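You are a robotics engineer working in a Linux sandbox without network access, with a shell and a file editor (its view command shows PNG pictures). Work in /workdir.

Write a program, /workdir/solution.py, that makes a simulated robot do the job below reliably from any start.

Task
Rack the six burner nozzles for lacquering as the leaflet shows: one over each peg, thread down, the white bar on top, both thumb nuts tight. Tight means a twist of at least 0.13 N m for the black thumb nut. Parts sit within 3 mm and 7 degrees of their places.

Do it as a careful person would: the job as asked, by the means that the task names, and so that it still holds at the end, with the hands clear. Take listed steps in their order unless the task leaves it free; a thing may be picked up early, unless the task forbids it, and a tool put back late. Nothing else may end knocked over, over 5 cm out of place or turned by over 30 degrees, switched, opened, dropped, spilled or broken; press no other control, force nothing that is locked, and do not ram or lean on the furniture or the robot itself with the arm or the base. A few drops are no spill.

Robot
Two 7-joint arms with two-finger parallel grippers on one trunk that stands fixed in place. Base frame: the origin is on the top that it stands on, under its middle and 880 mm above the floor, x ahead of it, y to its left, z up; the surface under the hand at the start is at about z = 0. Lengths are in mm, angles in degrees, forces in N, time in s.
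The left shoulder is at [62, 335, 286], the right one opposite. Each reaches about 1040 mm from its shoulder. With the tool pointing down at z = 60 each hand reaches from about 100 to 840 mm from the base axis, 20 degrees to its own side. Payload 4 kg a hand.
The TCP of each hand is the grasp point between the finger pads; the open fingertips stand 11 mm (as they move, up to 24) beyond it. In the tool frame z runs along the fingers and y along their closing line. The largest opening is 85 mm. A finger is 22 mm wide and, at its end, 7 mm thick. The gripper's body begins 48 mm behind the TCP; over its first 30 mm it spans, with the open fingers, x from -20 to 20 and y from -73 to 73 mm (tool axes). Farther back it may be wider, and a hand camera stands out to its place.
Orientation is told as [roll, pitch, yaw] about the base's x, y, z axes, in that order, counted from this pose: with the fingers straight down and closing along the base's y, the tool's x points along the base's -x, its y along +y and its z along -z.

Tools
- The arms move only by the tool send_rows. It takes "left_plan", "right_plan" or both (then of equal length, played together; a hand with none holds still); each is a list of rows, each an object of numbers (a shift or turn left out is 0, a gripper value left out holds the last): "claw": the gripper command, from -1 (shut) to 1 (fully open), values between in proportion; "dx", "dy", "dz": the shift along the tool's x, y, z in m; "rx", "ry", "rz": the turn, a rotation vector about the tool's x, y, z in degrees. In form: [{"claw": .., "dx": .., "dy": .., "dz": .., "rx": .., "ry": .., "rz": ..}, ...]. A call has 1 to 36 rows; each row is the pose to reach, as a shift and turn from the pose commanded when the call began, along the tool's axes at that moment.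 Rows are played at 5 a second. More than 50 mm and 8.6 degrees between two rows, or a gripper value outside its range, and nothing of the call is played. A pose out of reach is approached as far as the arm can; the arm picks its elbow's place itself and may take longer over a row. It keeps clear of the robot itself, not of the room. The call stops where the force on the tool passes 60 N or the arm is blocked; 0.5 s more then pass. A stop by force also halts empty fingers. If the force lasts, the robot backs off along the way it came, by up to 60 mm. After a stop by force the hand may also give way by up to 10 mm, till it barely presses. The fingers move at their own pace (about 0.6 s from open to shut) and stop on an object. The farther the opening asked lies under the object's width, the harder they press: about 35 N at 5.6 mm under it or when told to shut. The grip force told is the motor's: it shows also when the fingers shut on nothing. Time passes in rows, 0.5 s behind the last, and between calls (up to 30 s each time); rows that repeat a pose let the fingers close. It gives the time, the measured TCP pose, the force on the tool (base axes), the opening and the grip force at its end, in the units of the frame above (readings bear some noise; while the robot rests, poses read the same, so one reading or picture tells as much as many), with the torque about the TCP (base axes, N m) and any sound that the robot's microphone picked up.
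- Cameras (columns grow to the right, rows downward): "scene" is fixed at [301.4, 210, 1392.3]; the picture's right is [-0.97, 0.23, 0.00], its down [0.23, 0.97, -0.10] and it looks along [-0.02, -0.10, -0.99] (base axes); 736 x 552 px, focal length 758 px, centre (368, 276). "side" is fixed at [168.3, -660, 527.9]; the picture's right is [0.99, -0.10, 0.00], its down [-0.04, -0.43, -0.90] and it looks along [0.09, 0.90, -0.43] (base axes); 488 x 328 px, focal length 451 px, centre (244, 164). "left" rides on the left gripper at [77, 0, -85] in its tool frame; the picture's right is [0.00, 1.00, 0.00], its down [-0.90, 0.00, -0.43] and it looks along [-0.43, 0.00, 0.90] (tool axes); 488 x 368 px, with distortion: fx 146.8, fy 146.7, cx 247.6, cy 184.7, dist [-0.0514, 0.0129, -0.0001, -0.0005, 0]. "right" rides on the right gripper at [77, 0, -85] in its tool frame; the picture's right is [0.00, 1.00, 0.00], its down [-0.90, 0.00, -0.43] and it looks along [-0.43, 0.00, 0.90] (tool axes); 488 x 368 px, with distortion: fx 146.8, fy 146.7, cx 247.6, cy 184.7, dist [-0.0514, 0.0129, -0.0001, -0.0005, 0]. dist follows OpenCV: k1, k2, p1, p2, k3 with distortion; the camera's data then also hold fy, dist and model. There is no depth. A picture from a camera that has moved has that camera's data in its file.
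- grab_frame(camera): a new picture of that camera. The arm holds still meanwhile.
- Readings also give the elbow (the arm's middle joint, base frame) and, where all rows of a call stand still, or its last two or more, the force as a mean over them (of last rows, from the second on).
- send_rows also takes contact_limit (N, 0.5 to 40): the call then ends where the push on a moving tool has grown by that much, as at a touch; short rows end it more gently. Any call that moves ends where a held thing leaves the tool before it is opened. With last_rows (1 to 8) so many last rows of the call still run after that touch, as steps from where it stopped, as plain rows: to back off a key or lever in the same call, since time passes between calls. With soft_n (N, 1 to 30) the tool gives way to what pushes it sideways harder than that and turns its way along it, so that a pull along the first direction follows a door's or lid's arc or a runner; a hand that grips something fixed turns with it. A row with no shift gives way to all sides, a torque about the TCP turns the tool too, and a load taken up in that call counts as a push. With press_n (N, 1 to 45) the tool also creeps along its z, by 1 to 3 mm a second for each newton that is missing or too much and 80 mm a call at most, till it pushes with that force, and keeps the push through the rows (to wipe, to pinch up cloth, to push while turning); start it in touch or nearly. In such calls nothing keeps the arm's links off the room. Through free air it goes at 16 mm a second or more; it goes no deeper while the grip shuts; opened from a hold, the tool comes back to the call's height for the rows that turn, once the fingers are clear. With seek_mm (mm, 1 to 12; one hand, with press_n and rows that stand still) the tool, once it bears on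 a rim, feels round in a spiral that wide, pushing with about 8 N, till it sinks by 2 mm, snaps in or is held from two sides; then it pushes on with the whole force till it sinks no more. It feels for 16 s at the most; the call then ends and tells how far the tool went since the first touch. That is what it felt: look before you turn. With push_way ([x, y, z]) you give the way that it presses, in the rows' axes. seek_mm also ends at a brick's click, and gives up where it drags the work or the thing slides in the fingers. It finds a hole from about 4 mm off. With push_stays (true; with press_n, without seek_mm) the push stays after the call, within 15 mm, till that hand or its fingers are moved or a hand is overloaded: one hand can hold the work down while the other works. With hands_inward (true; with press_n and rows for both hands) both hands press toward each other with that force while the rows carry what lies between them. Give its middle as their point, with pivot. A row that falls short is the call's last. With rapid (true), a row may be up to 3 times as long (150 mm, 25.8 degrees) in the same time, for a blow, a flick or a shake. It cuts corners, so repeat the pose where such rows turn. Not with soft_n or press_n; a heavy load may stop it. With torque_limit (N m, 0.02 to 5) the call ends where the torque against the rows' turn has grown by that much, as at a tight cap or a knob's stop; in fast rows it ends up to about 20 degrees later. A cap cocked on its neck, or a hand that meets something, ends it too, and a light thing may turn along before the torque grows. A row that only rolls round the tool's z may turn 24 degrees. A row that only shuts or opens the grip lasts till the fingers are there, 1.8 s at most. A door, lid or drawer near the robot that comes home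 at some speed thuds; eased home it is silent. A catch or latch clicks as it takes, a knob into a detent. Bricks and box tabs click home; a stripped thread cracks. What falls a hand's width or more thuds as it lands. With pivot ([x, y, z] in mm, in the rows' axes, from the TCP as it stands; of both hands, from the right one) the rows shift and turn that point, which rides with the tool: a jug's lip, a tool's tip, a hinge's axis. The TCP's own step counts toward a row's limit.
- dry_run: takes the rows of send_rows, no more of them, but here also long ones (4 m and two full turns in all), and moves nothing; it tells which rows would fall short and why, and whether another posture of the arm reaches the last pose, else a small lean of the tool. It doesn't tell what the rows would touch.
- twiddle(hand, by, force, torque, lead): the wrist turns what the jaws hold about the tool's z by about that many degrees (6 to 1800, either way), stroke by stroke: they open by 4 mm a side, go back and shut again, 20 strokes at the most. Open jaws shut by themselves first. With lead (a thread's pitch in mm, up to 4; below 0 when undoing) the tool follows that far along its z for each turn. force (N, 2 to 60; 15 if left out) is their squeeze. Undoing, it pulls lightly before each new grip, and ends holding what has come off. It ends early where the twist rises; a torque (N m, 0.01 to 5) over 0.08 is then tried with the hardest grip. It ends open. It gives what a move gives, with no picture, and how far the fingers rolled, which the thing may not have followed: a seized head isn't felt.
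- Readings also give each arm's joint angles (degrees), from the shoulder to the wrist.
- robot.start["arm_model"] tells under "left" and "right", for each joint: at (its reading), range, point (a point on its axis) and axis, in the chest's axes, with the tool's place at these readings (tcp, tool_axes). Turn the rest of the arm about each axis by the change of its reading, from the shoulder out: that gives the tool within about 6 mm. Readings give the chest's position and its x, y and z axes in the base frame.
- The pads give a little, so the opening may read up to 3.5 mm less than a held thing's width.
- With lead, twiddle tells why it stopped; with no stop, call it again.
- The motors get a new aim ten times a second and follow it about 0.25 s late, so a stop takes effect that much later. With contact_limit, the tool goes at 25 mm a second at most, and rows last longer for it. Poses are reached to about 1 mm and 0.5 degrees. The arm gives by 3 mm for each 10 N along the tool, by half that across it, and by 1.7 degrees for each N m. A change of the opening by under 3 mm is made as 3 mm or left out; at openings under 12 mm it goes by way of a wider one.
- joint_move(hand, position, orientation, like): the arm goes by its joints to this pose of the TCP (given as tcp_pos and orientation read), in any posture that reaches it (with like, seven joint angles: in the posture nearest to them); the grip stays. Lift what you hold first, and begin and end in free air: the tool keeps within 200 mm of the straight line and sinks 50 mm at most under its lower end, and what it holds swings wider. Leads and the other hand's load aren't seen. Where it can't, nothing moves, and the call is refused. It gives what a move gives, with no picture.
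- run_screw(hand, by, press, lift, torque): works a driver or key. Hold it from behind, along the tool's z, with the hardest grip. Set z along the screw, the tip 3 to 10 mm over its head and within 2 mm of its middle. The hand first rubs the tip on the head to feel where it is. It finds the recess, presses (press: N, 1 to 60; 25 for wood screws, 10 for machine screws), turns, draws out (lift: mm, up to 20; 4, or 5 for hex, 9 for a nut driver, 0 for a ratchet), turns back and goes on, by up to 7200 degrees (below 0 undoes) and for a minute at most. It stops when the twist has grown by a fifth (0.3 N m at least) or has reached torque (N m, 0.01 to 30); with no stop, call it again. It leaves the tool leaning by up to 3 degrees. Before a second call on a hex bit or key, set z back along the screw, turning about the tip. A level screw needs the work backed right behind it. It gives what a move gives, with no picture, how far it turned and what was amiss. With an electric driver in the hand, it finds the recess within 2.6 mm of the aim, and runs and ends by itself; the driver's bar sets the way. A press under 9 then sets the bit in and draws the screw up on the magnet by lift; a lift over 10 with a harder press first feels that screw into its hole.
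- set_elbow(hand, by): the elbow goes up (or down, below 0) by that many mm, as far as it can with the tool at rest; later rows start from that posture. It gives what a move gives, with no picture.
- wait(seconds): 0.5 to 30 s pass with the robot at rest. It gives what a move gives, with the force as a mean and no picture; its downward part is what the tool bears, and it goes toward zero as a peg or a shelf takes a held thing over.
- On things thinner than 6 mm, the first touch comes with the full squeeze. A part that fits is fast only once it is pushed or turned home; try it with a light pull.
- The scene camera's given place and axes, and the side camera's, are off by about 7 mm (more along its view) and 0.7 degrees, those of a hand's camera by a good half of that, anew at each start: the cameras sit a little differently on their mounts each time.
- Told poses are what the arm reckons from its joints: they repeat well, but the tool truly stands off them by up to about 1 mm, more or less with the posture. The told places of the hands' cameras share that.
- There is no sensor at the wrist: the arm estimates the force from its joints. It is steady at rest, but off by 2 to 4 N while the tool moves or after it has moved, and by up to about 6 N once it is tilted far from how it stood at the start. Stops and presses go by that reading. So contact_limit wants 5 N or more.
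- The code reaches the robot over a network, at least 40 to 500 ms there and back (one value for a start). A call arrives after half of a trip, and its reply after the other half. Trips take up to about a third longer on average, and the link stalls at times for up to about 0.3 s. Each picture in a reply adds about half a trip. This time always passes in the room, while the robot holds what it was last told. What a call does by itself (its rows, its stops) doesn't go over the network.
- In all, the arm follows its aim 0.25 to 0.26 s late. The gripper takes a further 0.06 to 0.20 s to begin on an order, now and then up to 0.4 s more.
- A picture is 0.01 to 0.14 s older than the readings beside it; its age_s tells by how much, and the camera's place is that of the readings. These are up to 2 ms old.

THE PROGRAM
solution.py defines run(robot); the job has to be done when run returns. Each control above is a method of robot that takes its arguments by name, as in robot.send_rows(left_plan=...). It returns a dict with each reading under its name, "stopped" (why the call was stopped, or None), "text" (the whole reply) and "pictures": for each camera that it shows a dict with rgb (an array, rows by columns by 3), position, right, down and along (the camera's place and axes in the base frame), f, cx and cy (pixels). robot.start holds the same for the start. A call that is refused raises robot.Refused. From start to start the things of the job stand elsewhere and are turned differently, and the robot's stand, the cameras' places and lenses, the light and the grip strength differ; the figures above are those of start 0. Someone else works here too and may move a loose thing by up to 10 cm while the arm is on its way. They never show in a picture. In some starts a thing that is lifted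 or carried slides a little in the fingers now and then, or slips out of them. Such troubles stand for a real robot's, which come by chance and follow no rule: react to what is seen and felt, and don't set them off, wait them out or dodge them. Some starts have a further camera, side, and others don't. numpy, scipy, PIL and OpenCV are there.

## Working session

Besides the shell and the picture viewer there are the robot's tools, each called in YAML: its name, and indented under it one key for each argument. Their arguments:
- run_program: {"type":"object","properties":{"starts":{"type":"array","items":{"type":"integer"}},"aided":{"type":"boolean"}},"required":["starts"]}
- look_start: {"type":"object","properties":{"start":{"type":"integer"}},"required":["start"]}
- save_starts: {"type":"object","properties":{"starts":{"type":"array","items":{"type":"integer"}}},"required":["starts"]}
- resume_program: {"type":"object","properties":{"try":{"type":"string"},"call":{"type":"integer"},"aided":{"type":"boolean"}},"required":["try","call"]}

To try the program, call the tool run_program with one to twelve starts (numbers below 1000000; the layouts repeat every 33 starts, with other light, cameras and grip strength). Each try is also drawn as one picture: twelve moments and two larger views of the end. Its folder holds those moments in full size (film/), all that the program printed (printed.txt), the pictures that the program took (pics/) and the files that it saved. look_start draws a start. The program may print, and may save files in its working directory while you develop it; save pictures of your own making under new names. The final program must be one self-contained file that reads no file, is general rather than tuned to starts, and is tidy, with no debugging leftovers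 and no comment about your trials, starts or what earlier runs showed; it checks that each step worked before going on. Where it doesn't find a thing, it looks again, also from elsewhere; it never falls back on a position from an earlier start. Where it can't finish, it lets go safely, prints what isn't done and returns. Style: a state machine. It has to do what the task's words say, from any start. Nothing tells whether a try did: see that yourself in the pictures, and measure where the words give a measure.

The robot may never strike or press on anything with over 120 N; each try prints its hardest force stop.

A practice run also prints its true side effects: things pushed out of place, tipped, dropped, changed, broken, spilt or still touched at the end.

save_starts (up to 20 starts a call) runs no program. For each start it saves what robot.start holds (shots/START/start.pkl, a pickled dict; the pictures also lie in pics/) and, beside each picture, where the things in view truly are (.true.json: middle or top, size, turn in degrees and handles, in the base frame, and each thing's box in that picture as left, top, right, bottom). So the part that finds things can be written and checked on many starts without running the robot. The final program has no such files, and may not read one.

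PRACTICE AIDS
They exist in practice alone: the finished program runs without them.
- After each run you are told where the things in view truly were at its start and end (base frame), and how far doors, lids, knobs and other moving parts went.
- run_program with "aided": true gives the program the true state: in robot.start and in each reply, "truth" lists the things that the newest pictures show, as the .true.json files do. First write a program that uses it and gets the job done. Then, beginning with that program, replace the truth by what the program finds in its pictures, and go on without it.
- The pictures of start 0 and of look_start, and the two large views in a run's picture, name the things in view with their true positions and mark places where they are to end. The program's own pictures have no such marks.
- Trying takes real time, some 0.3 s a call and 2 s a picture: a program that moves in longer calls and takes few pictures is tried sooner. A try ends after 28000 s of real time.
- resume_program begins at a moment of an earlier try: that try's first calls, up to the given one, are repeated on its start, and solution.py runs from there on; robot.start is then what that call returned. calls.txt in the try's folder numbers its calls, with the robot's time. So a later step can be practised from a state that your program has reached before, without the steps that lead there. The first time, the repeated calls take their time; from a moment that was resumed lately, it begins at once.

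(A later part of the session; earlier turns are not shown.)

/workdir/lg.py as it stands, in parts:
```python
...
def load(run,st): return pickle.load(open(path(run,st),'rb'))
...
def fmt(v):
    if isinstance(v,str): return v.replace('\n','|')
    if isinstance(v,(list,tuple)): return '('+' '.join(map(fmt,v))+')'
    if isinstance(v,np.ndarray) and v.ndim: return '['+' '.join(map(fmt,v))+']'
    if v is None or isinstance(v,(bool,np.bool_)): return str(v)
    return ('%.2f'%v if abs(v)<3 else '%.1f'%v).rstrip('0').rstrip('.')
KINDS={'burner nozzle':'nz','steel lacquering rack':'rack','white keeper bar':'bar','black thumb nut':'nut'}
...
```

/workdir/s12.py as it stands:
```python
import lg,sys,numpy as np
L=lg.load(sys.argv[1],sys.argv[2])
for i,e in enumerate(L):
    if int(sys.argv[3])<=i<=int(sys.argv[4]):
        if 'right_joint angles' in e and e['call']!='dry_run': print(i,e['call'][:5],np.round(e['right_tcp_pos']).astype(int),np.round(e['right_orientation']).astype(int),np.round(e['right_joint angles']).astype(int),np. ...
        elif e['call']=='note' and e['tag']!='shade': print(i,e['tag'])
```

run_program:
  starts: [7,11,28,17,3,6,9,18,13,27]
  aided: true

```text
start 7: the program ran to its end; ended at 1279 s after 789 calls; force stops 0; side effects: none; picture: runs/035_start7/film.png
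truly, at the start (base frame, mm): steel lacquering rack middle [230.0, 122.0, 33.0], turned -75.0 degrees; burner nozzle middle [471.0, 138.0, 17.0], turned 105.0 degrees; burner nozzle middle [411.0, 132.0, 17.0], turned -102.0 degrees; burner nozzle middle [349.0, 116.0, 17.0], turned -56.0 degrees; burner nozzle middle [498.0, 17.0, 17.0], turned -173.0 degrees; burner nozzle middle [459.0, 74.0, 17.0], turned 87.0 degrees; burner nozzle middle [489.0, -81.0, 17.0], turned 130.0 degrees; white keeper bar middle [381.0, 188.0, 23.0], turned 7.0 degrees; black thumb nut middle [330.0, 236.0, 17.0], turned 97.0 degrees; black thumb nut middle [420.0, 247.0, 17.0], turned 97.0 degrees; cleaner lid middle [375.0, 425.0, 223.0], turned -83.0 degrees; ultrasonic cleaner plug middle [666.0, 501.0, 170.0], turned -83.0 degrees; ultrasonic cleaner middle [375.0, 425.0, 105.0], turned -83.0 degrees; lid middle [331.0, 626.0, 164.0], turned -83.0 degrees; ultrasonic cleaner cord middle [581.0, 493.0, 30.0]; air chamber middle [422.0, -6.0, 21.0], turned 9.0 degrees
truly, at the end (base frame, mm): steel lacquering rack middle [230.0, 122.0, 33.0], turned -75.0 degrees; burner nozzle middle [216.0, 174.0, 28.0], turned 153.0 degrees; burner nozzle middle [227.0, 133.0, 28.0], turned 165.0 degrees; burner nozzle middle [221.0, 154.0, 28.0], turned 157.0 degrees; burner nozzle middle [239.0, 90.0, 28.0], turned 126.0 degrees; burner nozzle middle [245.0, 69.0, 28.0], turned 86.0 degrees; burner nozzle middle [233.0, 111.0, 28.0], turned -132.0 degrees; white keeper bar middle [381.0, 189.0, 23.0], turned 7.0 degrees; black thumb nut middle [330.0, 236.0, 17.0], turned 97.0 degrees; black thumb nut middle [420.0, 247.0, 17.0], turned 97.0 degrees; air chamber middle [407.0, 73.0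, 21.0], turned -75.0 degrees; domed cap middle [384.0, 49.0, 15.0], turned 12.0 degrees; air chamber middle [418.0, 36.0, 21.0], turned -152.0 degrees; air chamber middle [393.0, 9.0, 15.0], turned 12.0 degrees; nozzle rack parts board middle [378.0, 213.0, 10.0], turned 7.0 degrees; air chamber middle [427.0, -5.0, 21.0], turned 10.0 degrees
truly, parts that move: cleaner timer turns from 0 (shut) to 270 (open) degrees: 0 at the start, 0 to 0 on the way, 0 at the end
place_nozzle: the held thing left the tool
place_nozzle: the held thing left the tool (injected)
place_nozzle: the held thing left the tool (injected)
place_nozzle: the held thing left the tool (injected)
drag_stray: the fingers couldn't take a fallen nozzle
fetch_stray: the held thing left the tool

start 11: the program ran to its end; ended at 680 s after 598 calls; force stops 0; side effects: none; picture: runs/035_start11/film.png
truly, at the start (base frame, mm): steel lacquering rack middle [227.0, 139.0, 33.0], turned -76.0 degrees; burner nozzle middle [403.0, 90.0, 17.0], turned -80.0 degrees; burner nozzle middle [470.0, -6.0, 17.0], turned -63.0 degrees; burner nozzle middle [302.0, 98.0, 17.0], turned 135.0 degrees; burner nozzle middle [344.0, 102.0, 17.0], turned 128.0 degrees; burner nozzle middle [367.0, -74.0, 17.0], turned -23.0 degrees; burner nozzle middle [457.0, 54.0, 17.0], turned -127.0 degrees; white keeper bar middle [381.0, 166.0, 23.0], turned 6.0 degrees; black thumb nut middle [331.0, 214.0, 17.0], turned 96.0 degrees; black thumb nut middle [421.0, 223.0, 17.0], turned 96.0 degrees; cleaner lid middle [381.0, 402.0, 223.0], turned -84.0 degrees; ultrasonic cleaner middle [381.0, 402.0, 105.0], turned -84.0 degrees; lid middle [341.0, 604.0, 164.0], turned -84.0 degrees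; ultrasonic cleaner plug middle [674.0, 471.0, 170.0], turned -84.0 degrees; air chamber middle [417.0, -30.0, 21.0], turned 8.0 degrees; air chamber middle [423.0, -66.0, 21.0], turned -29.0 degrees
truly, at the end (base frame, mm): steel lacquering rack middle [227.0, 139.0, 33.0], turned -76.0 degrees; burner nozzle middle [235.0, 107.0, 28.0], turned -79.0 degrees; burner nozzle middle [225.0, 151.0, 28.0], turned -21.0 degrees; burner nozzle middle [241.0, 86.0, 28.0], turned 135.0 degrees; burner nozzle middle [220.0, 171.0, 28.0], turned 26.0 degrees; burner nozzle middle [230.0, 129.0, 28.0], turned -23.0 degrees; burner nozzle middle [214.0, 192.0, 28.0], turned -64.0 degrees; white keeper bar middle [381.0, 166.0, 23.0], turned 6.0 degrees; black thumb nut middle [331.0, 214.0, 17.0], turned 96.0 degrees; black thumb nut middle [421.0, 223.0, 17.0], turned 96.0 degrees; air chamber middle [403.0, 49.0, 21.0], turned -76.0 degrees; domed cap middle [371.0, 25.0, 15.0], turned -165.0 degrees; air chamber middle [408.0, 12.0, 21.0], turned -156.0 degrees; air chamber middle [382.0, -14.0, 15.0], turned -165.0 degrees; nozzle rack parts board middle [379.0, 191.0, 10.0], turned 6.0 degrees; air chamber middle [417.0, -30.0, 21.0], turned 8.0 degrees
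truly, parts that move: cleaner timer turns from 0 (shut) to 270 (open) degrees: 0 at the start, 0 to 0 on the way, 0 at the end
place_nozzle: the held thing left the tool (injected)
place_nozzle: the held thing left the tool (injected)
place_nozzle: the held thing left the tool (injected)

start 28: the program ran to its end; ended at 2373 s after 2681 calls; force stops 0; side effects: dome tipped; dome was pushed out of place; picture: runs/035_start28/film.png
truly, at the start (base frame, mm): steel lacquering rack middle [216.0, 69.0, 33.0], turned -92.0 degrees; burner nozzle middle [305.0, 10.0, 17.0], turned 168.0 degrees; burner nozzle middle [142.0, -50.0, 17.0], turned 12.0 degrees; burner nozzle middle [357.0, 17.0, 17.0], turned 156.0 degrees; burner nozzle middle [293.0, -111.0, 17.0], turned -81.0 degrees; burner nozzle middle [452.0, -30.0, 17.0], turned 164.0 degrees; burner nozzle middle [429.0, -93.0, 17.0], turned 180.0 degrees; white keeper bar middle [363.0, 81.0, 23.0], turned 0.0 degrees; black thumb nut middle [318.0, 134.0, 17.0], turned 90.0 degrees; black thumb nut middle [408.0, 134.0, 17.0], turned 90.0 degrees; cleaner lid middle [391.0, 320.0, 223.0], turned -92.0 degrees; 19 mm spanner middle [632.0, -323.0, 399.0], turned 166.0 degrees; 17 mm spanner middle [641.0, -95.0, 408.0], turned 165.0 degrees; nozzle rack leaflet middle [566.0, -105.0, 115.0], turned -93.0 degrees; ultrasonic cleaner middle [391.0, 320.0, 105.0], turned -92.0 degrees; air chamber middle [365.0, -192.0, 21.0], turned -125.0 degrees
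truly, at the end (base frame, mm): steel lacquering rack middle [233.0, 82.0, 33.0], turned -83.0 degrees; burner nozzle middle [240.0, 27.0, 28.0], turned 84.0 degrees; burner nozzle middle [237.0, 50.0, 28.0], turned 28.0 degrees; burner nozzle middle [234.0, 71.0, 28.0], turned 164.0 degrees; burner nozzle middle [229.0, 115.0, 28.0], turned 150.0 degrees; burner nozzle middle [232.0, 93.0, 28.0], turned 114.0 degrees; burner nozzle middle [365.0, -38.0, 59.0], turned 173.0 degrees; white keeper bar middle [363.0, 81.0, 23.0], turned 0.0 degrees; black thumb nut middle [318.0, 134.0, 17.0], turned 90.0 degrees; black thumb nut middle [408.0, 134.0, 17.0], turned 90.0 degrees; domed cap middle [199.0, -5.0, 14.0], turned 101.0 degrees; threaded pipe nipple middle [173.0, -95.0, 6.0], turned -79.0 degrees; threaded pipe nipple middle [177.0, -107.0, 6.0], turned -79.0 degrees; threaded pipe nipple middle [215.0, -81.0, 6.0], turned -74.0 degrees; threaded pipe nipple middle [183.0, -118.0, 6.0], turned -79.0 degrees; threaded pipe nipple middle [223.0, -93.0, 6.0], turned -92.0 degrees
truly, parts that move: cleaner timer turns from 0 (shut) to 270 (open) degrees: 0 at the start, 0 to 0 on the way, 0 at the end
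place_nozzle: the held thing left the tool (injected)
pick_nozzle: the held thing left the tool (injected)
place_nozzle: the held thing left the tool (injected)
drag_stray: the fingers couldn't take a fallen nozzle
drag_stray: the fingers couldn't take a fallen nozzle
drag_stray: the fingers couldn't take a fallen nozzle
drag_stray: the fingers couldn't take a fallen nozzle
drag_stray: the fingers couldn't take a fallen nozzle
drag_stray: the fingers couldn't take a fallen nozzle
drag_stray: the fingers couldn't take a fallen nozzle
drag_stray: the fingers couldn't take a fallen nozzle
fetch_stray: a pose was out of reach
regroup: a pose was out of reach
drag_stray: the fingers couldn't take a fallen nozzle
fetch_stray: a pose was out of reach
drag_stray: the fingers couldn't take a fallen nozzle
drag_stray: the fingers couldn't take a fallen nozzle
drag_stray: the fingers couldn't take a fallen nozzle
fetch_stray: the held thing left the tool
drag_stray: the fingers couldn't take a fallen nozzle
drag_stray: the fingers couldn't take a fallen nozzle
Not done: 1 peg(s) without a nozzle, the bar is not on, 2 nut(s) not on, 2 nut(s) not tight

start 17: the program ran to its end; ended at 709 s after 1053 calls; force stops 0; side effects: none; picture: runs/035_start17/film.png
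truly, at the start (base frame, mm): steel lacquering rack middle [177.0, 341.0, 33.0], turned -81.0 degrees; burner nozzle middle [331.0, 319.0, 17.0], turned 101.0 degrees; burner nozzle middle [296.0, 297.0, 17.0], turned 156.0 degrees; burner nozzle middle [266.0, 250.0, 17.0], turned -60.0 degrees; burner nozzle middle [421.0, 269.0, 17.0], turned -67.0 degrees; burner nozzle middle [258.0, 298.0, 17.0], turned -149.0 degrees; burner nozzle middle [288.0, 213.0, 17.0], turned 148.0 degrees; white keeper bar middle [340.0, 387.0, 23.0], turned 9.0 degrees; black thumb nut middle [287.0, 433.0, 17.0], turned 99.0 degrees; black thumb nut middle [376.0, 447.0, 17.0], turned 99.0 degrees; cleaner lid middle [308.0, 623.0, 223.0], turned -79.0 degrees; domed cap middle [376.0, 23.0, 25.0], turned -79.0 degrees; domed cap middle [370.0, 59.0, 25.0], turned -79.0 degrees; domed cap middle [374.0, -14.0, 24.0], turned -79.0 degrees; domed cap middle [364.0, 89.0, 26.0], turned -79.0 degrees; short domed cap middle [347.0, -30.0, 20.0], turned -79.0 degrees
truly, at the end (base frame, mm): steel lacquering rack middle [190.0, 296.0, 33.0], turned -85.0 degrees; burner nozzle middle [191.0, 285.0, 28.0], turned 100.0 degrees; burner nozzle middle [193.0, 263.0, 28.0], turned 81.0 degrees; burner nozzle middle [187.0, 329.0, 28.0], turned 47.0 degrees; burner nozzle middle [189.0, 307.0, 28.0], turned 70.0 degrees; burner nozzle middle [195.0, 241.0, 28.0], turned 178.0 degrees; burner nozzle middle [185.0, 351.0, 28.0], turned 96.0 degrees; white keeper bar middle [340.0, 387.0, 23.0], turned 9.0 degrees; black thumb nut middle [287.0, 433.0, 17.0], turned 99.0 degrees; black thumb nut middle [376.0, 447.0, 17.0], turned 99.0 degrees; air chamber middle [362.0, 274.0, 21.0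], turned -71.0 degrees; domed cap middle [335.0, 247.0, 15.0], turned -163.0 degrees; air chamber middle [370.0, 237.0, 21.0], turned -151.0 degrees; air chamber middle [347.0, 208.0, 15.0], turned -163.0 degrees; nozzle rack parts board middle [336.0, 412.0, 10.0], turned 9.0 degrees; air chamber middle [383.0, 197.0, 21.0], turned 13.0 degrees
truly, parts that move: clamp lever turns from 0 (shut) to 90 (open) degrees: 0 at the start, 0 to 0 on the way, 0 at the end; cleaner timer turns from 0 (shut) to 270 (open) degrees: 0 at the start, 0 to 0 on the way, 0 at the end
place_nozzle: the held thing left the tool (injected)
place_nozzle: the held thing left the tool (injected)
place_nozzle: the held thing left the tool (injected)

start 3: the program ran to its end; ended at 1213 s after 776 calls; force stops 0; side effects: none; picture: runs/035_start3/film.png
truly, at the start (base frame, mm): steel lacquering rack middle [235.0, 73.0, 33.0], turned -87.0 degrees; burner nozzle middle [359.0, 22.0, 17.0], turned 90.0 degrees; burner nozzle middle [502.0, -92.0, 17.0], turned -165.0 degrees; burner nozzle middle [175.0, 63.0, 17.0], turned 62.0 degrees; burner nozzle middle [319.0, -75.0, 17.0], turned 177.0 degrees; burner nozzle middle [400.0, 43.0, 17.0], turned -23.0 degrees; burner nozzle middle [301.0, 18.0, 17.0], turned -146.0 degrees; white keeper bar middle [381.0, 102.0, 23.0], turned 4.0 degrees; black thumb nut middle [332.0, 152.0, 17.0], turned 94.0 degrees; black thumb nut middle [422.0, 159.0, 17.0], turned 94.0 degrees; cleaner lid middle [398.0, 345.0, 223.0], turned -87.0 degrees; ultrasonic cleaner middle [398.0, 345.0, 105.0], turned -87.0 degrees; cleaner timer middle [304.0, 269.0, 61.0], turned to 0.0 degrees (shut 0.0, open 270.0);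 air chamber middle [414.0, -124.0, 21.0], turned -32.0 degrees; air chamber middle [410.0, -88.0, 21.0], turned 5.0 degrees; air chamber middle [415.0, -168.0, 21.0], turned -120.0 degrees
truly, at the end (base frame, mm): 
truly, parts that move: cleaner timer turns from 0 (shut) to 270 (open) degrees: 0 at the start, 0 to 0 on the way, 0 at the end
place_nozzle: the held thing left the tool (injected)
pick_nozzle: the held thing left the tool (injected)
fetch_stray: the held thing left the tool
tumble_stray: the held thing left the tool
place_nozzle: the held thing left the tool

start 6: the program ran to its end; ended at 1643 s after 1102 calls; force stops 0; side effects: none; picture: runs/035_start6/film.png
truly, at the start (base frame, mm): steel lacquering rack middle [206.0, 79.0, 33.0], turned -90.0 degrees; burner nozzle middle [110.0, 59.0, 17.0], turned 12.0 degrees; burner nozzle middle [277.0, 45.0, 17.0], turned -35.0 degrees; burner nozzle middle [430.0, -164.0, 17.0], turned 17.0 degrees; burner nozzle middle [447.0, -80.0, 17.0], turned -179.0 degrees; burner nozzle middle [338.0, 37.0, 17.0], turned 74.0 degrees; burner nozzle middle [284.0, -40.0, 17.0], turned 0.0 degrees; white keeper bar middle [362.0, 102.0, 23.0], turned -1.0 degrees; black thumb nut middle [318.0, 156.0, 17.0], turned 89.0 degrees; black thumb nut middle [408.0, 155.0, 17.0], turned 89.0 degrees; cleaner lid middle [388.0, 337.0, 223.0], turned -91.0 degrees; 17 mm spanner middle [649.0, -71.0, 408.0], turned 166.0 degrees; ultrasonic cleaner middle [388.0, 337.0, 105.0], turned -91.0 degrees; nozzle rack leaflet middle [564.0, -70.0, 115.0], turned -89.0 degrees; ultrasonic cleaner plug middle [686.0, 374.0, 170.0], turned -91.0 degrees; 19 mm spanner middle [647.0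, -299.0, 399.0], turned 167.0 degrees
truly, at the end (base frame, mm): steel lacquering rack middle [214.0, 74.0, 33.0], turned -90.0 degrees; burner nozzle middle [213.0, 41.0, 28.0], turned 2.0 degrees; burner nozzle middle [214.0, 19.0, 28.0], turned 168.0 degrees; burner nozzle middle [213.0, 107.0, 28.0], turned 19.0 degrees; burner nozzle middle [214.0, 85.0, 28.0], turned 112.0 degrees; burner nozzle middle [213.0, 129.0, 28.0], turned 160.0 degrees; burner nozzle middle [213.0, 63.0, 28.0], turned -63.0 degrees; white keeper bar middle [362.0, 102.0, 23.0], turned -1.0 degrees; black thumb nut middle [318.0, 156.0, 17.0], turned 89.0 degrees; black thumb nut middle [408.0, 155.0, 17.0], turned 89.0 degrees; air chamber middle [371.0, -16.0, 21.0], turned -83.0 degrees; domed cap middle [337.0, -36.0, 15.0], turned -171.0 degrees; air chamber middle [371.0, -54.0, 21.0], turned -163.0 degrees; air chamber middle [343.0, -77.0, 15.0], turned -171.0 degrees; nozzle rack parts board middle [362.0, 127.0, 10.0], turned -1.0 degrees; air chamber middle [376.0, -96.0, 21.0], turned 1.0 degrees
truly, parts that move: cleaner timer turns from 0 (shut) to 270 (open) degrees: 0 at the start, 0 to 0 on the way, 0 at the end
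place_nozzle: the nozzle left the fingers
place_nozzle: the held thing left the tool (injected)
inspect_stray: a fallen nozzle couldn't be stood up
fetch_stray: the held thing left the tool

start 9: the program ran to its end; ended at 3415 s after 3628 calls; force stops 0; side effects: nipple was pushed out of place; picture: runs/035_start9/film.png
truly, at the start (base frame, mm): steel lacquering rack middle [194.0, 261.0, 33.0], turned -84.0 degrees; burner nozzle middle [428.0, 107.0, 17.0], turned 174.0 degrees; burner nozzle middle [426.0, 226.0, 17.0], turned -117.0 degrees; burner nozzle middle [303.0, 242.0, 17.0], turned 81.0 degrees; burner nozzle middle [144.0, 177.0, 17.0], turned -97.0 degrees; burner nozzle middle [451.0, 149.0, 17.0], turned -42.0 degrees; burner nozzle middle [467.0, 42.0, 17.0], turned -13.0 degrees; white keeper bar middle [336.0, 315.0, 23.0], turned 7.0 degrees; black thumb nut middle [285.0, 362.0, 17.0], turned 97.0 degrees; black thumb nut middle [375.0, 373.0, 17.0], turned 97.0 degrees; cleaner lid middle [332.0, 551.0, 223.0], turned -83.0 degrees; ultrasonic cleaner middle [332.0, 551.0, 105.0], turned -83.0 degrees; ultrasonic cleaner plug middle [623.0, 625.0, 170.0], turned -83.0 degrees; lid middle [288.0, 752.0, 164.0], turned -83.0 degrees; ultrasonic cleaner cord middle [538.0, 618.0, 30.0]; cleaner timer middle [243.0, 468.0, 61.0], turned to 0.0 degrees (shut 0.0, open 270.0)
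truly, at the end (base frame, mm): steel lacquering rack middle [194.0, 261.0, 33.0], turned -84.0 degrees; burner nozzle middle [196.0, 250.0, 28.0], turned -156.0 degrees; burner nozzle middle [189.0, 316.0, 28.0], turned -129.0 degrees; burner nozzle middle [198.0, 228.0, 28.0], turned 81.0 degrees; burner nozzle middle [200.0, 207.0, 28.0], turned -97.0 degrees; burner nozzle middle [191.0, 295.0, 28.0], turned 127.0 degrees; burner nozzle middle [193.0, 272.0, 28.0], turned -88.0 degrees; white keeper bar middle [195.0, 261.0, 49.0], turned 96.0 degrees; black thumb nut middle [345.0, 406.0, 11.0], turned 178.0 degrees; black thumb nut middle [203.0, 184.0, 66.0], turned 97.0 degrees; short domed cap middle [323.0, -104.0, 20.0], turned -88.0 degrees; threaded pipe nipple middle [262.0, -67.0, 6.0], turned 17.0 degrees; domed cap middle [354.0, -52.0, 25.0], turned -83.0 degrees; knurled ring nut middle [269.0, -36.0, 4.0], turned -83.0 degrees; knurled ring nut middle [279.0, -50.0, 4.0], turned -82.0 degrees; burner tube middle [297.0, -62.0, 6.0], turned -78.0 degrees
truly, parts that move: cleaner timer turns from 0 (shut) to 270 (open) degrees: 0 at the start, 0 to 0 on the way, 0 at the end
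place_nozzle: the held thing left the tool
pick_nozzle: the held thing left the tool (injected)
place_bar: the held thing left the tool (injected)
fetch_stray: the held thing left the tool
place_bar: the held thing left the tool
drag_stray: the fingers couldn't take a fallen nut
drag_stray: the fingers couldn't take a fallen nut
drag_stray: the fingers couldn't take a fallen nut
drag_stray: the fingers couldn't take a fallen nut
drag_stray: the fingers couldn't take a fallen nut
drag_stray: the fingers couldn't take a fallen nut
drag_stray: the fingers couldn't take a fallen nut
drag_stray: the fingers couldn't take a fallen nut
drag_stray: the fingers couldn't take a fallen nut
drag_stray: the fingers couldn't take a fallen nut
drag_stray: the fingers couldn't take a fallen nut
drag_stray: the fingers couldn't take a fallen nut
drag_stray: the fingers couldn't take a fallen nut
drag_stray: the fingers couldn't take a fallen nut
drag_stray: the fingers couldn't take a fallen nut
drag_stray: the fingers couldn't take a fallen nut
Not done: 1 nut(s) not on, 2 nut(s) not tight

start 18: the program ran to its end; ended at 1372 s after 1675 calls; force stops 0; side effects: none; picture: runs/035_start18/film.png
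truly, at the start (base frame, mm): steel lacquering rack middle [178.0, 289.0, 33.0], turned -76.0 degrees; burner nozzle middle [284.0, 186.0, 17.0], turned -83.0 degrees; burner nozzle middle [293.0, 165.0, 17.0], turned -84.0 degrees; burner nozzle middle [279.0, 262.0, 17.0], turned 32.0 degrees; burner nozzle middle [295.0, 130.0, 17.0], turned -170.0 degrees; burner nozzle middle [331.0, 271.0, 17.0], turned 114.0 degrees; burner nozzle middle [415.0, 185.0, 17.0], turned 149.0 degrees; white keeper bar middle [334.0, 346.0, 23.0], turned 6.0 degrees; black thumb nut middle [284.0, 394.0, 17.0], turned 96.0 degrees; black thumb nut middle [373.0, 403.0, 17.0], turned 96.0 degrees; cleaner lid middle [333.0, 582.0, 223.0], turned -84.0 degrees; ultrasonic cleaner middle [333.0, 582.0, 105.0], turned -84.0 degrees; domed cap middle [342.0, 44.0, 26.0], turned -84.0 degrees; air chamber middle [380.0, 71.0, 21.0], turned -117.0 degrees; domed cap middle [345.0, 14.0, 25.0], turned -84.0 degrees; air chamber middle [377.0, 114.0, 21.0], turned -29.0 degrees
truly, at the end (base frame, mm): steel lacquering rack middle [188.0, 290.0, 33.0], turned -86.0 degrees; burner nozzle middle [185.0, 346.0, 28.0], turned 149.0 degrees; burner nozzle middle [189.0, 280.0, 28.0], turned -35.0 degrees; burner nozzle middle [192.0, 236.0, 28.0], turned 22.0 degrees; burner nozzle middle [188.0, 302.0, 28.0], turned -170.0 degrees; burner nozzle middle [190.0, 258.0, 28.0], turned 104.0 degrees; burner nozzle middle [186.0, 324.0, 28.0], turned 149.0 degrees; white keeper bar middle [188.0, 291.0, 49.0], turned 94.0 degrees; black thumb nut middle [193.0, 213.0, 66.0], turned 94.0 degrees; black thumb nut middle [183.0, 368.0, 66.0], turned 99.0 degrees; cleaner timer middle [243.0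, 500.0, 61.0], turned to 0.0 degrees (shut 0.0, open 270.0); nozzle rack parts board middle [332.0, 370.0, 10.0], turned 6.0 degrees; wire basket middle [160.0, 524.0, 47.0], turned -84.0 degrees; threaded pipe nipple middle [215.0, 162.0, 6.0], turned -67.0 degrees; domed cap middle [325.0, 205.0, 15.0], turned -165.0 degrees; air chamber middle [356.0, 229.0, 21.0], turned -76.0 degrees
truly, parts that move: cleaner timer turns from 0 (shut) to 270 (open) degrees: 0 at the start, 0 to 0 on the way, 0 at the end
place_nozzle: the held thing left the tool (injected)
inspect_stray: a fallen nozzle couldn't be stood up
inspect_stray: a fallen nozzle couldn't be stood up
tumble_stray: the held thing left the tool
pick_bar: the held thing left the tool (injected)
place_nut: the held thing left the tool (injected)

start 13: the program ran to its end; ended at 674 s after 608 calls; force stops 0; side effects: none; picture: runs/035_start13/film.png
truly, at the start (base frame, mm): steel lacquering rack middle [263.0, 128.0, 33.0], turned -98.0 degrees; burner nozzle middle [165.0, 100.0, 17.0], turned -42.0 degrees; burner nozzle middle [220.0, 13.0, 17.0], turned 99.0 degrees; burner nozzle middle [472.0, 25.0, 17.0], turned 105.0 degrees; burner nozzle middle [334.0, -66.0, 17.0], turned -95.0 degrees; burner nozzle middle [448.0, -62.0, 17.0], turned -105.0 degrees; burner nozzle middle [346.0, -134.0, 17.0], turned -101.0 degrees; white keeper bar middle [411.0, 99.0, 23.0], turned -8.0 degrees; black thumb nut middle [374.0, 158.0, 17.0], turned 82.0 degrees; black thumb nut middle [463.0, 145.0, 17.0], turned 82.0 degrees; cleaner lid middle [470.0, 345.0, 223.0], turned -98.0 degrees; ultrasonic cleaner middle [470.0, 345.0, 105.0], turned -98.0 degrees; cleaner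 timer middle [363.0, 288.0, 61.0], turned to 0.0 degrees (shut 0.0, open 270.0); air chamber middle [400.0, -83.0, 21.0], turned -6.0 degrees; air chamber middle [397.0, -119.0, 21.0], turned -43.0 degrees; nozzle rack leaflet middle [605.0, -60.0, 115.0], turned -97.0 degrees
truly, at the end (base frame, mm): steel lacquering rack middle [263.0, 128.0, 33.0], turned -98.0 degrees; burner nozzle middle [255.0, 74.0, 28.0], turned -72.0 degrees; burner nozzle middle [258.0, 95.0, 28.0], turned 99.0 degrees; burner nozzle middle [270.0, 182.0, 28.0], turned 85.0 degrees; burner nozzle middle [261.0, 118.0, 28.0], turned -20.0 degrees; burner nozzle middle [264.0, 139.0, 28.0], turned -104.0 degrees; burner nozzle middle [267.0, 161.0, 28.0], turned -86.0 degrees; white keeper bar middle [263.0, 128.0, 49.0], turned 82.0 degrees; black thumb nut middle [252.0, 51.0, 66.0], turned 81.0 degrees; black thumb nut middle [274.0, 205.0, 66.0], turned 119.0 degrees; cleaner timer middle [363.0, 288.0, 61.0], turned to 0.0 degrees (shut 0.0, open 270.0); wire basket middle [289.0, 331.0, 47.0], turned -98.0 degrees; nozzle rack parts board middle [409.0, 125.0, 10.0], turned -8.0 degrees; ultrasonic cleaner middle [470.0, 345.0, 105.0], turned -98.0 degrees; domed cap middle [369.0, -20.0, 15.0], turned -179.0 degrees; threaded pipe nipple middle [252.0, -33.0, 6.0], turned -81.0 degrees
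truly, parts that move: cleaner timer turns from 0 (shut) to 270 (open) degrees: 0 at the start, 0 to 0 on the way, 0 at the end
place_nozzle: the held thing left the tool (injected)
place_bar: the held thing left the tool (injected)
place_nut: the held thing left the tool (injected)

start 27: the program ran to its end; ended at 917 s after 689 calls; force stops 0; side effects: none; picture: runs/035_start27/film.png
truly, at the start (base frame, mm): steel lacquering rack middle [228.0, 157.0, 33.0], turned -88.0 degrees; burner nozzle middle [310.0, 57.0, 17.0], turned -15.0 degrees; burner nozzle middle [450.0, 88.0, 17.0], turned 64.0 degrees; burner nozzle middle [167.0, 132.0, 17.0], turned -79.0 degrees; burner nozzle middle [304.0, 127.0, 17.0], turned -157.0 degrees; burner nozzle middle [343.0, 102.0, 17.0], turned -119.0 degrees; burner nozzle middle [390.0, 123.0, 17.0], turned -157.0 degrees; white keeper bar middle [379.0, 185.0, 23.0], turned 0.0 degrees; black thumb nut middle [334.0, 238.0, 17.0], turned 90.0 degrees; black thumb nut middle [424.0, 239.0, 17.0], turned 90.0 degrees; cleaner lid middle [401.0, 420.0, 223.0], turned -90.0 degrees; ultrasonic cleaner middle [401.0, 420.0, 105.0], turned -90.0 degrees; cleaner timer middle [304.0, 348.0, 61.0], turned to 0.0 degrees (shut 0.0, open 270.0); air chamber middle [396.0, -13.0, 21.0], turned 2.0 degrees; air chamber middle [399.0, -49.0, 21.0], turned -35.0 degrees; air chamber middle [391.0, 29.0, 21.0], turned -162.0 degrees
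truly, at the end (base frame, mm): steel lacquering rack middle [228.0, 157.0, 33.0], turned -88.0 degrees; burner nozzle middle [227.0, 168.0, 28.0], turned -15.0 degrees; burner nozzle middle [226.0, 212.0, 28.0], turned -125.0 degrees; burner nozzle middle [230.0, 102.0, 28.0], turned -79.0 degrees; burner nozzle middle [230.0, 124.0, 28.0], turned -157.0 degrees; burner nozzle middle [229.0, 146.0, 28.0], turned -119.0 degrees; burner nozzle middle [227.0, 190.0, 28.0], turned -157.0 degrees; white keeper bar middle [228.0, 157.0, 49.0], turned -88.0 degrees; black thumb nut middle [225.0, 235.0, 66.0], turned -9.0 degrees; black thumb nut middle [231.0, 79.0, 66.0], turned 93.0 degrees; cleaner timer middle [304.0, 348.0, 61.0], turned to 0.0 degrees (shut 0.0, open 270.0); wire basket middle [224.0, 380.0, 47.0], turned -90.0 degrees; nozzle rack parts board middle [379.0, 210.0, 10.0], turned 0.0 degrees; threaded pipe nipple middle [242.0, 14.0, 6.0], turned -72.0 degrees; domed cap middle [356.0, 47.0, 15.0], turned -171.0 degrees; air chamber middle [390.0, 67.0, 21.0], turned -82.0 degrees
truly, parts that move: cleaner timer turns from 0 (shut) to 270 (open) degrees: 0 at the start, 0 to 0 on the way, 0 at the end
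pick_nozzle: the held thing left the tool (injected)
drag_stray: the fingers couldn't take a fallen nozzle
pick_bar: the held thing left the tool (injected)
place_nut: the held thing left the tool (injected)
```

```bash
cd /workdir; cat > s14.py <<'E'
import lg,sys,numpy as np
# very compact recovery log: one line per search
run=sys.argv[1]; kind=sys.argv[3]; most=int(sys.argv[4]) if len(sys.argv)>4 else 99
for st in sys.argv[2].split(','):
    L=lg.load(run,st); print('==',st,'elbow',min(e['right_elbow'][2] for e in L if 'right_elbow' in e),'resets',sum(e.get('tag')=='posture' for e in L)); T=[]; line=''; n=0; c=(0,0)
    for i,e in enumerate(L):
        if e['call']=='grab_frame': T=[t for t in e.get('truth') or [] if lg.KINDS.get(t['name'])==kind]
        t,v=e.get('tag'),e.get('values')
        near=lambda p:min(T,key=lambda x:np.linalg.norm(np.subtract(x['centre'][:2],p))) if T else dict(centre=[0,0,0],tilt=-1,yaw=0)
        if t=='stray':
            print(line); n+=1
            if n>most: line=''; break
            x=near(v[1][1:3]); line='%d %s %.2f (%d,%d) true %s t%d'%(i,v[0][:3],*v[1][:3],lg.fmt(np.array(x['centre'])),x['tilt'])
        if t=='clearing': c=v[0][:2]; line+=' C(%d,%d,%d c%d)'%(*v[0],v[1])
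        if t=='inspect': x=near(c); line+=' |%d,%d,%d t%d'%(*v[2][:2],(v[2][2]+180)%360-180,x['tilt'])
        if t=='setback': line+=' [%s]'%v[0].split(': ')[-1][:24]
        if t=='low grip' and abs(v[0])>2: line+=' z%d'%v[0]
        if t in('low width','probe'): line+=' %s%.0f'%(t[0],v[0])
        if t=='set down' and abs(v[0][2])>2: line+=' sd%d'%v[0][2]
        if t=='fit': line+=' FIT'
    print(line)
E
python s14.py 35 6,18,17,3 nz | grep -v "^[0-9]* \(bar\|nut\)"; python s14.py 35 28 nz 9; python s14.py 35 9 nut 7 | tail -4; python lg.py 35 9 nut,probe,fit | tail -n +9 | head -22 | cut -c1-130
```

```text
== 6 elbow 454.9 resets 0
 C(132,-52,-258 c27) l15 |-3,2,-142 t0 l16 sd-4 |-1,18,2 t89 l16 |-7,31,-118 t0 FIT FIT [the nozzle left the fing] FIT [the held thing left the ] FIT FIT
492 noz 0.36 (218,46) true [206 46 28] t0 C(131,-24,-258 c22) z8 l25 sd4 |-12,-1,78 t0 z31 l0 |-19,4,78 t0 z34 l0 l15 sd33 |-2,1,-138 t0 l15 sd11 |-4,6,-142 t0 l15 |-3,7,-130 t0 l15 |-3,7,-134 t0 l15 sd11 |-3,5,-130 t0 l15 |-3,5,-134 t0 l15 |-4,5,-134 t0 l15 |-3,6,-130 t0 l15 [a fallen nozzle couldn't]
854 noz 0.48 (125,-16) true [131 -21 50] t0 C(131,-24,-258 c25) z32 l35 [the held thing left the ] C(132,-24,-258 c57) l15 |-17,-33,-114 t0 l16 sd33 |1,-6,-2 t0 l16 sd-4 |-3,10,-2 t89 l16 |-35,1,146 t0 l16 sd35 |4,-27,178 t0 l15 sd33 |-12,-43,170 t0 l16 sd33 |-11,-37,146 t0 l16 sd33 |-8,21,-130 t0 FIT
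1231 noz 0.67 (83,-80) true [85 -79 8] t89 C(132,-24,-258 c16) l16 |0,2,-178 t89 l16 |-4,1,2 t89 l16 |-11,13,-134 t0 FIT
== 18 elbow 425.1 resets 0
 FIT [the held thing left the ] FIT FIT FIT FIT
311 noz 0.44 (217,227) true [214 232 28] t0 C(134,-8,-258 c6) z8 l0 z8 l15 |-12,5,-126 t0 l15 |-3,6,-166 t0 l15 |-2,6,-170 t0 l15 |-3,7,-170 t0 l15 |-3,7,-174 t0 l15 |-3,6,-170 t0 l15 |-2,6,-170 t0 l15 |-2,6,-170 t0 l15 |-3,7,-170 t0 l15 |-2,6,-174 t0 l15 [a fallen nozzle couldn't] C(134,-8,-258 c52) l15 |-3,8,-174 t0 l15 |-2,6,-170 t0 l15 |-3,6,-170 t0 l15 |-2,7,-174 t0 l15 |-3,6,-174 t0 l15 |-3,6,-166 t0 l15 |-3,6,-170 t0 l15 |-2,5,-170 t0 l15 |-3,7,-170 t0 l15 |-3,7,-170 t0 l15 [a fallen nozzle couldn't] C(149,-22,-258 c57) l15 |-3,6,-174 t0 l16 [the held thing left the ]
1531 noz 0.71 (167,6) true [168 8 8] t89 C(151,-37,-258 c48) l16 |7,2,2 t89 l16 |4,13,-122 t0 FIT [the held thing left the ] FIT p22 FIT p22 [the held thing left the ] p22 FIT
== 17 elbow 413.0 resets 0
 FIT [the held thing left the ] FIT [the held thing left the ] FIT [the held thing left the ]
371 noz 0.60 (383,294) true [383 295 8] t89 C(178,-10,-258 c47) z42 l0 z42 l0 z42 l0 l34 |-3,0,2 t89 l16 |-10,15,-170 t0 FIT
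605 noz 0.50 (298,274) true [297 276 8] t89 C(178,-10,-258 c57) l15 |0,1,2 t89 l16 |-6,17,-166 t0 FIT
905 noz 0.50 (278,318) true [280 315 8] t89 C(176,-11,-258 c65) l16 |-8,-4,178 t89 l16 |-1,1,2 t89 l16 |-7,16,-170 t0 FIT
== 3 elbow 455.9 resets 0
 C(149,-44,-258 c8) l15 |-3,7,-178 t0 l16 sd-4 |-4,18,2 t89 l16 |-7,28,-170 t0 FIT [the held thing left the ] FIT [the held thing left the ] FIT FIT
431 noz 0.51 (413,47) true [411 47 8] t89 C(135,-59,-270 c1) l16 [the held thing left the ] C(135,-58,-270 c2) l16 |-5,4,62 t180 l16 sd-4 |-3,19,-178 t89 l16 |2,0,2 t89 l16 [the held thing left the ] C(117,-31,-282 c13) l15 |-4,3,-118 t0 l16 sd-4 |3,18,6 t89 l16 |2,31,-154 t0 FIT
769 noz 0.48 (346,-14) true [348 -13 8] t89 C(135,-58,-270 c2) l34 sd11 |3,0,-178 t89 l16 |0,0,2 t89 l15 |-4,12,-110 t0 [the held thing left the ]
910 noz 0.67 (151,-23) true [150 -24 8] t89 C(121,-76,-282 c13) l16 |-1,0,-178 t89 l16 |-1,0,2 t89 l16 |-2,12,-114 t0 FIT
== 28 elbow 290.1 resets 0
 FIT [the held thing left the ] FIT [the held thing left the ] FIT [the held thing left the ]
317 noz 0.56 (290,-80) true [292 -83 8] t89 C(133,-43,-270 c12) l16 |-2,-2,2 t89 l16 |-6,12,-138 t0 FIT
479 noz 0.27 (-9,-83) true [214 14 28] t0 C(133,-44,-270 c13) [the fingers couldn't tak]
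682 noz 0.24 (201,12) true [214 14 28] t0 C(132,-44,-270 c12) z8 l15 |0,2,-142 t0 l15 sd-4 |0,17,2 t89 l16 |-2,33,-162 t0 FIT
860 noz 0.29 (237,-1) true [204 13 28] t0 C(132,-44,-270 c39) z8 l0 z8 l0 z8 l0 z24 l0 [the fingers couldn't tak]
1038 noz 0.25 (-8,-111) true [205 14 28] t0 C(132,-58,-258 c22) l0 l0 l0 [the fingers couldn't tak]
1238 noz 0.35 (277,-302) true [365 -38 59] t0 C(133,-44,-270 c38) z37 l0 z39 l0 z40 l0 z38 l0 [the fingers couldn't tak]
1439 noz 0.26 (173,7) true [205 14 28] t0 C(132,-45,-270 c35) z9 l0 z8 l0 z9 l0 z9 l0 [the fingers couldn't tak]
1620 noz 0.25 (182,-21) true [205 14 28] t0 C(132,-45,-270 c31) l0 l0 z-2 l0 z-2 l0 [the fingers couldn't tak]
1801 noz 0.34 (209,-7) true [222 29 28] t0 C(131,-30,-270 c3) z-2 l0 l0 l0 l0 [the fingers couldn't tak]

769 bar 0.78 (331,324) true [375 373 17] t0 z-3 l20 sd4 FIT p22 FIT
910 nut 0.35 (45,20) true [203 184 66] t0 C(133,-10,-258 c7) [the fingers couldn't tak]
1126 nut 0.33 (240,36) true [203 184 66] t0 C(151,-37,-258 c9) z11 l0 z12 l0 z12 l0 z12 l0 [the fingers couldn't tak]

829 922s nuts ([375.8 370.9 1.78] [256 277.6 0.89] [381.4 318.7 0.89])
834 926s nut hover [-0.78 -0.51 0] 0.98 -85
838 931s probe 22
845 938s nut grip 22 [-0.04 -0.43 15.2] [-0.74 -0.09 14.7] 0.74
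851 949s nut touch -0.4 [0.3 -1.5 0.1]
853 949s nut over -0.56 1.08
856 954s fit the nut -0.4 [-1.2 2.4 1.6]
866 962s nuts ([382.4 312.8 0.85])
870 965s nuts ([262.9 278.2 0.68])
874 967s nuts ([257.5 277.8 0.64])
1082 1078s nuts ([388.1 399.7 0.86] [382.7 312.4 0.85] [345.3 395.9 0.83])
1086 1081s nuts ([412 401.8 0.63] [373.7 398.4 0.62])
1090 1083s nuts ([347.8 396.1 0.79] [405.5 401.2 0.78])
1242 1214s nuts ([382.5 312.1 0.84])
1246 1216s nuts ()
1250 1219s nuts ([340.5 396.3 0.62])
1433 1419s nuts ([336.2 395.4 0.78] [382 313.1 0.77] [378.5 399.1 0.66])
1437 1421s nuts ([373 398.7 0.6])
1441 1424s nuts ([403.9 401.4 0.71] [348.1 396.5 0.69])
1741 1606s nuts ([381.9 316.1 0.86] [403 401.7 0.69])
1745 1608s nuts ()
1749 1611s nuts ()
```

```bash
cd /workdir && python - <<'E'
import lg,numpy as np
for st in (6,18):
    L=lg.load(35,st); I=[i for i,e in enumerate(L) if e.get('tag')=='inspect']
    print(st,[round(L[i]['values'][1],1) for i in I])
    i=I[6 if st==6 else 2]
    for e in L[i+1:i+4]: print('   ',e['call'],e.get('text','')[:260] if e['call']=='dry_run' else '')
    print([e for e in L[:i] if 'right_joint angles' in e][-1]['right_joint angles'])
L=lg.load(35,17); I=[i for i,e in enumerate(L) if e.get('tag')=='clearing'][0]
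import collections,re
print(collections.Counter(re.search(r'\(row \d+: ([^;]*)',e['text']+'(row 1: ok').group(1) for e in L[372:I] if e['call']=='dry_run'))
E
python s12.py 35 11 340 400 | cut -c1-100 | grep -v "low\|settle" | head -24; python lg.py 35 6 grip,fit,push,seek,setback,pic,stop 200 330 | cut -c1-150
```

```text
6 [2.4, 0.2, 2.1, 2.4, 2.1, 1.0, 1.0, 1.0, 1.0, 1.0, 1.0, 1.0, 1.0, 0.5, 0.4, 0.2, 0.4, 0.3, 0.3, 0.7, 2.3, 0.2, 0.3, 2.3]
    dry_run every row is in reach
    send_rows 
    send_rows 
[89.5, 31.4, 10.8, 116.9, -10.4, 32.7, -149.2]
18 [2.0, 2.3, 2.2, 2.2, 2.2, 2.2, 2.2, 2.2, 2.2, 2.2, 2.2, 2.2, 2.2, 2.2, 2.2, 2.1, 2.2, 2.2, 2.2, 2.2, 2.3, 0.1, 2.2]
    dry_run right hand would fall short: row 4, 5 (row 4: the arm would meet the other arm; short by 28.0 mm and 0.0 degrees; another posture of the arm reaches the last pose)
    dry_run right hand would fall short: row 2, 3, 4, 5, 6, 7, 8 (row 2: the arm would meet the other arm; short by 0.0 mm and 16.0 degrees; another posture of the arm reaches the last pose)
    dry_run right hand would fall short: row 5, 6 (row 5: the arm would meet the other arm; short by 18.0 mm and 0.0 degrees; another posture of the arm reaches the last pose)
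[108.1, 36.6, 38.1, 114.7, -34.4, 40.3, -126.5]
Counter({'the arm would meet the other arm': 84, 'ok': 2})
343 clearing
345 send_ [435  15 110] [  0   0 179] [ 59  40  27  90 -22  54 -26] [207 -98 605] 
346 send_ [435  14 105] [  0   0 179] [ 59  41  27  91 -22  54 -26] [209 -97 603] 
347 send_ [436  15  38] [  0   0 179] [ 56  47  23  94 -25  45 -23] [235 -76 572] 
348 send_ [438  16  33] [ -1   0 179] [ 56  47  23  93 -25  44 -23] [238 -75 569] stopped in row 8 (
349 send_ [438  16  34] [  0   0 179] [ 56  47  23  93 -25  44 -23] [238 -75 570] 
350 wait [438  16  34] [  0   0 179] [ 56  47  23  93 -25  44 -23] [238 -75 570] 
353 send_ [438  16  34] [  0   0 179] [ 56  47  23  93 -25  44 -23] [238 -75 570] 
354 wait [438  16  34] [  0   0 179] [ 56  47  23  93 -25  44 -23] [238 -75 570] 
357 send_ [438  15 110] [  0   0 179] [ 58  40  26  90 -21  54 -26] [ 211 -102  606] 
358 wait [438  15 110] [  0   0 179] [ 58  40  26  90 -21  54 -26] [ 211 -102  606] 
361 send_ [138 -25 108] [  0   0 -90] [ 76  20   0 128   0  32  14] [ 100 -194  682] 
362 wait [139 -26 108] [  0   0 -90] [ 76  20   0 128   0  32  14] [ 100 -194  682] 
364 send_ [139 -26 106] [  0   0 -90] [ 76  20   0 128   0  32  14] [ 101 -192  681] 
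365 send_ [139 -25  35] [  0   0 -90] [ 76  31   1 131  -1  17  15] [ 117 -118  645] 
366 send_ [140 -25  34] [  0   0 -90] [ 76  32   1 132  -1  16  15] [ 118 -117  644] stopped in row 
367 set down
368 send_ [140 -25  34] [  0   0 -90] [ 76  32   1 132  -1  16  15] [ 118 -117  644] 
369 send_ [139 -26  80] [  0   0 -90] [ 76  24   1 130   0  26  15] [ 105 -166  671] 
371 send_ [137  51  71] [ 0  0 90] [ 113   39   51  118  -45   44 -124] [-40 -78 608] 
373 inspect
375 send_ [138 -15  79] [ 0 49 90] [ 102   61   38   84  -15   92 -150] [-12  34 484] 
376 send_ [139 -15  79] [ 0 49 90] [ 102   61   38   84  -15   92 -150] [-11  34 485] 
377 send_ [140 -14  37] [ 0 49 90] [ 101   66   36   83  -17   88 -151] [ -9  49 456] 
== 6
249   pic nz[-0.1 -0.3 -27.4] y12 t1
250 286s grip 16 [-0.93 -0.15 10.4] 1.39 [-0.15 -0.11 10.4]
258 295s fit the nozzle 22.6 [0.8 -1.1 -0.4]
259   STOP stopped in row 9 (right hand): the force on the tool changed by as muc [205.8 45.8 68.3]
260 298s push the nozzle 13.4 [0.1 0.2 0.6]
261 298s setback the nozzle left the fingers
318   pic nz[0.1 0.8 -26.7] y74 t1
319 354s grip 15.6 [-0.09 -0.4 9.7] 1.13 [-0.26 0.58 9.7]
325 365s fit the nozzle 0.3 [0.6 -1.8 5.1]
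```

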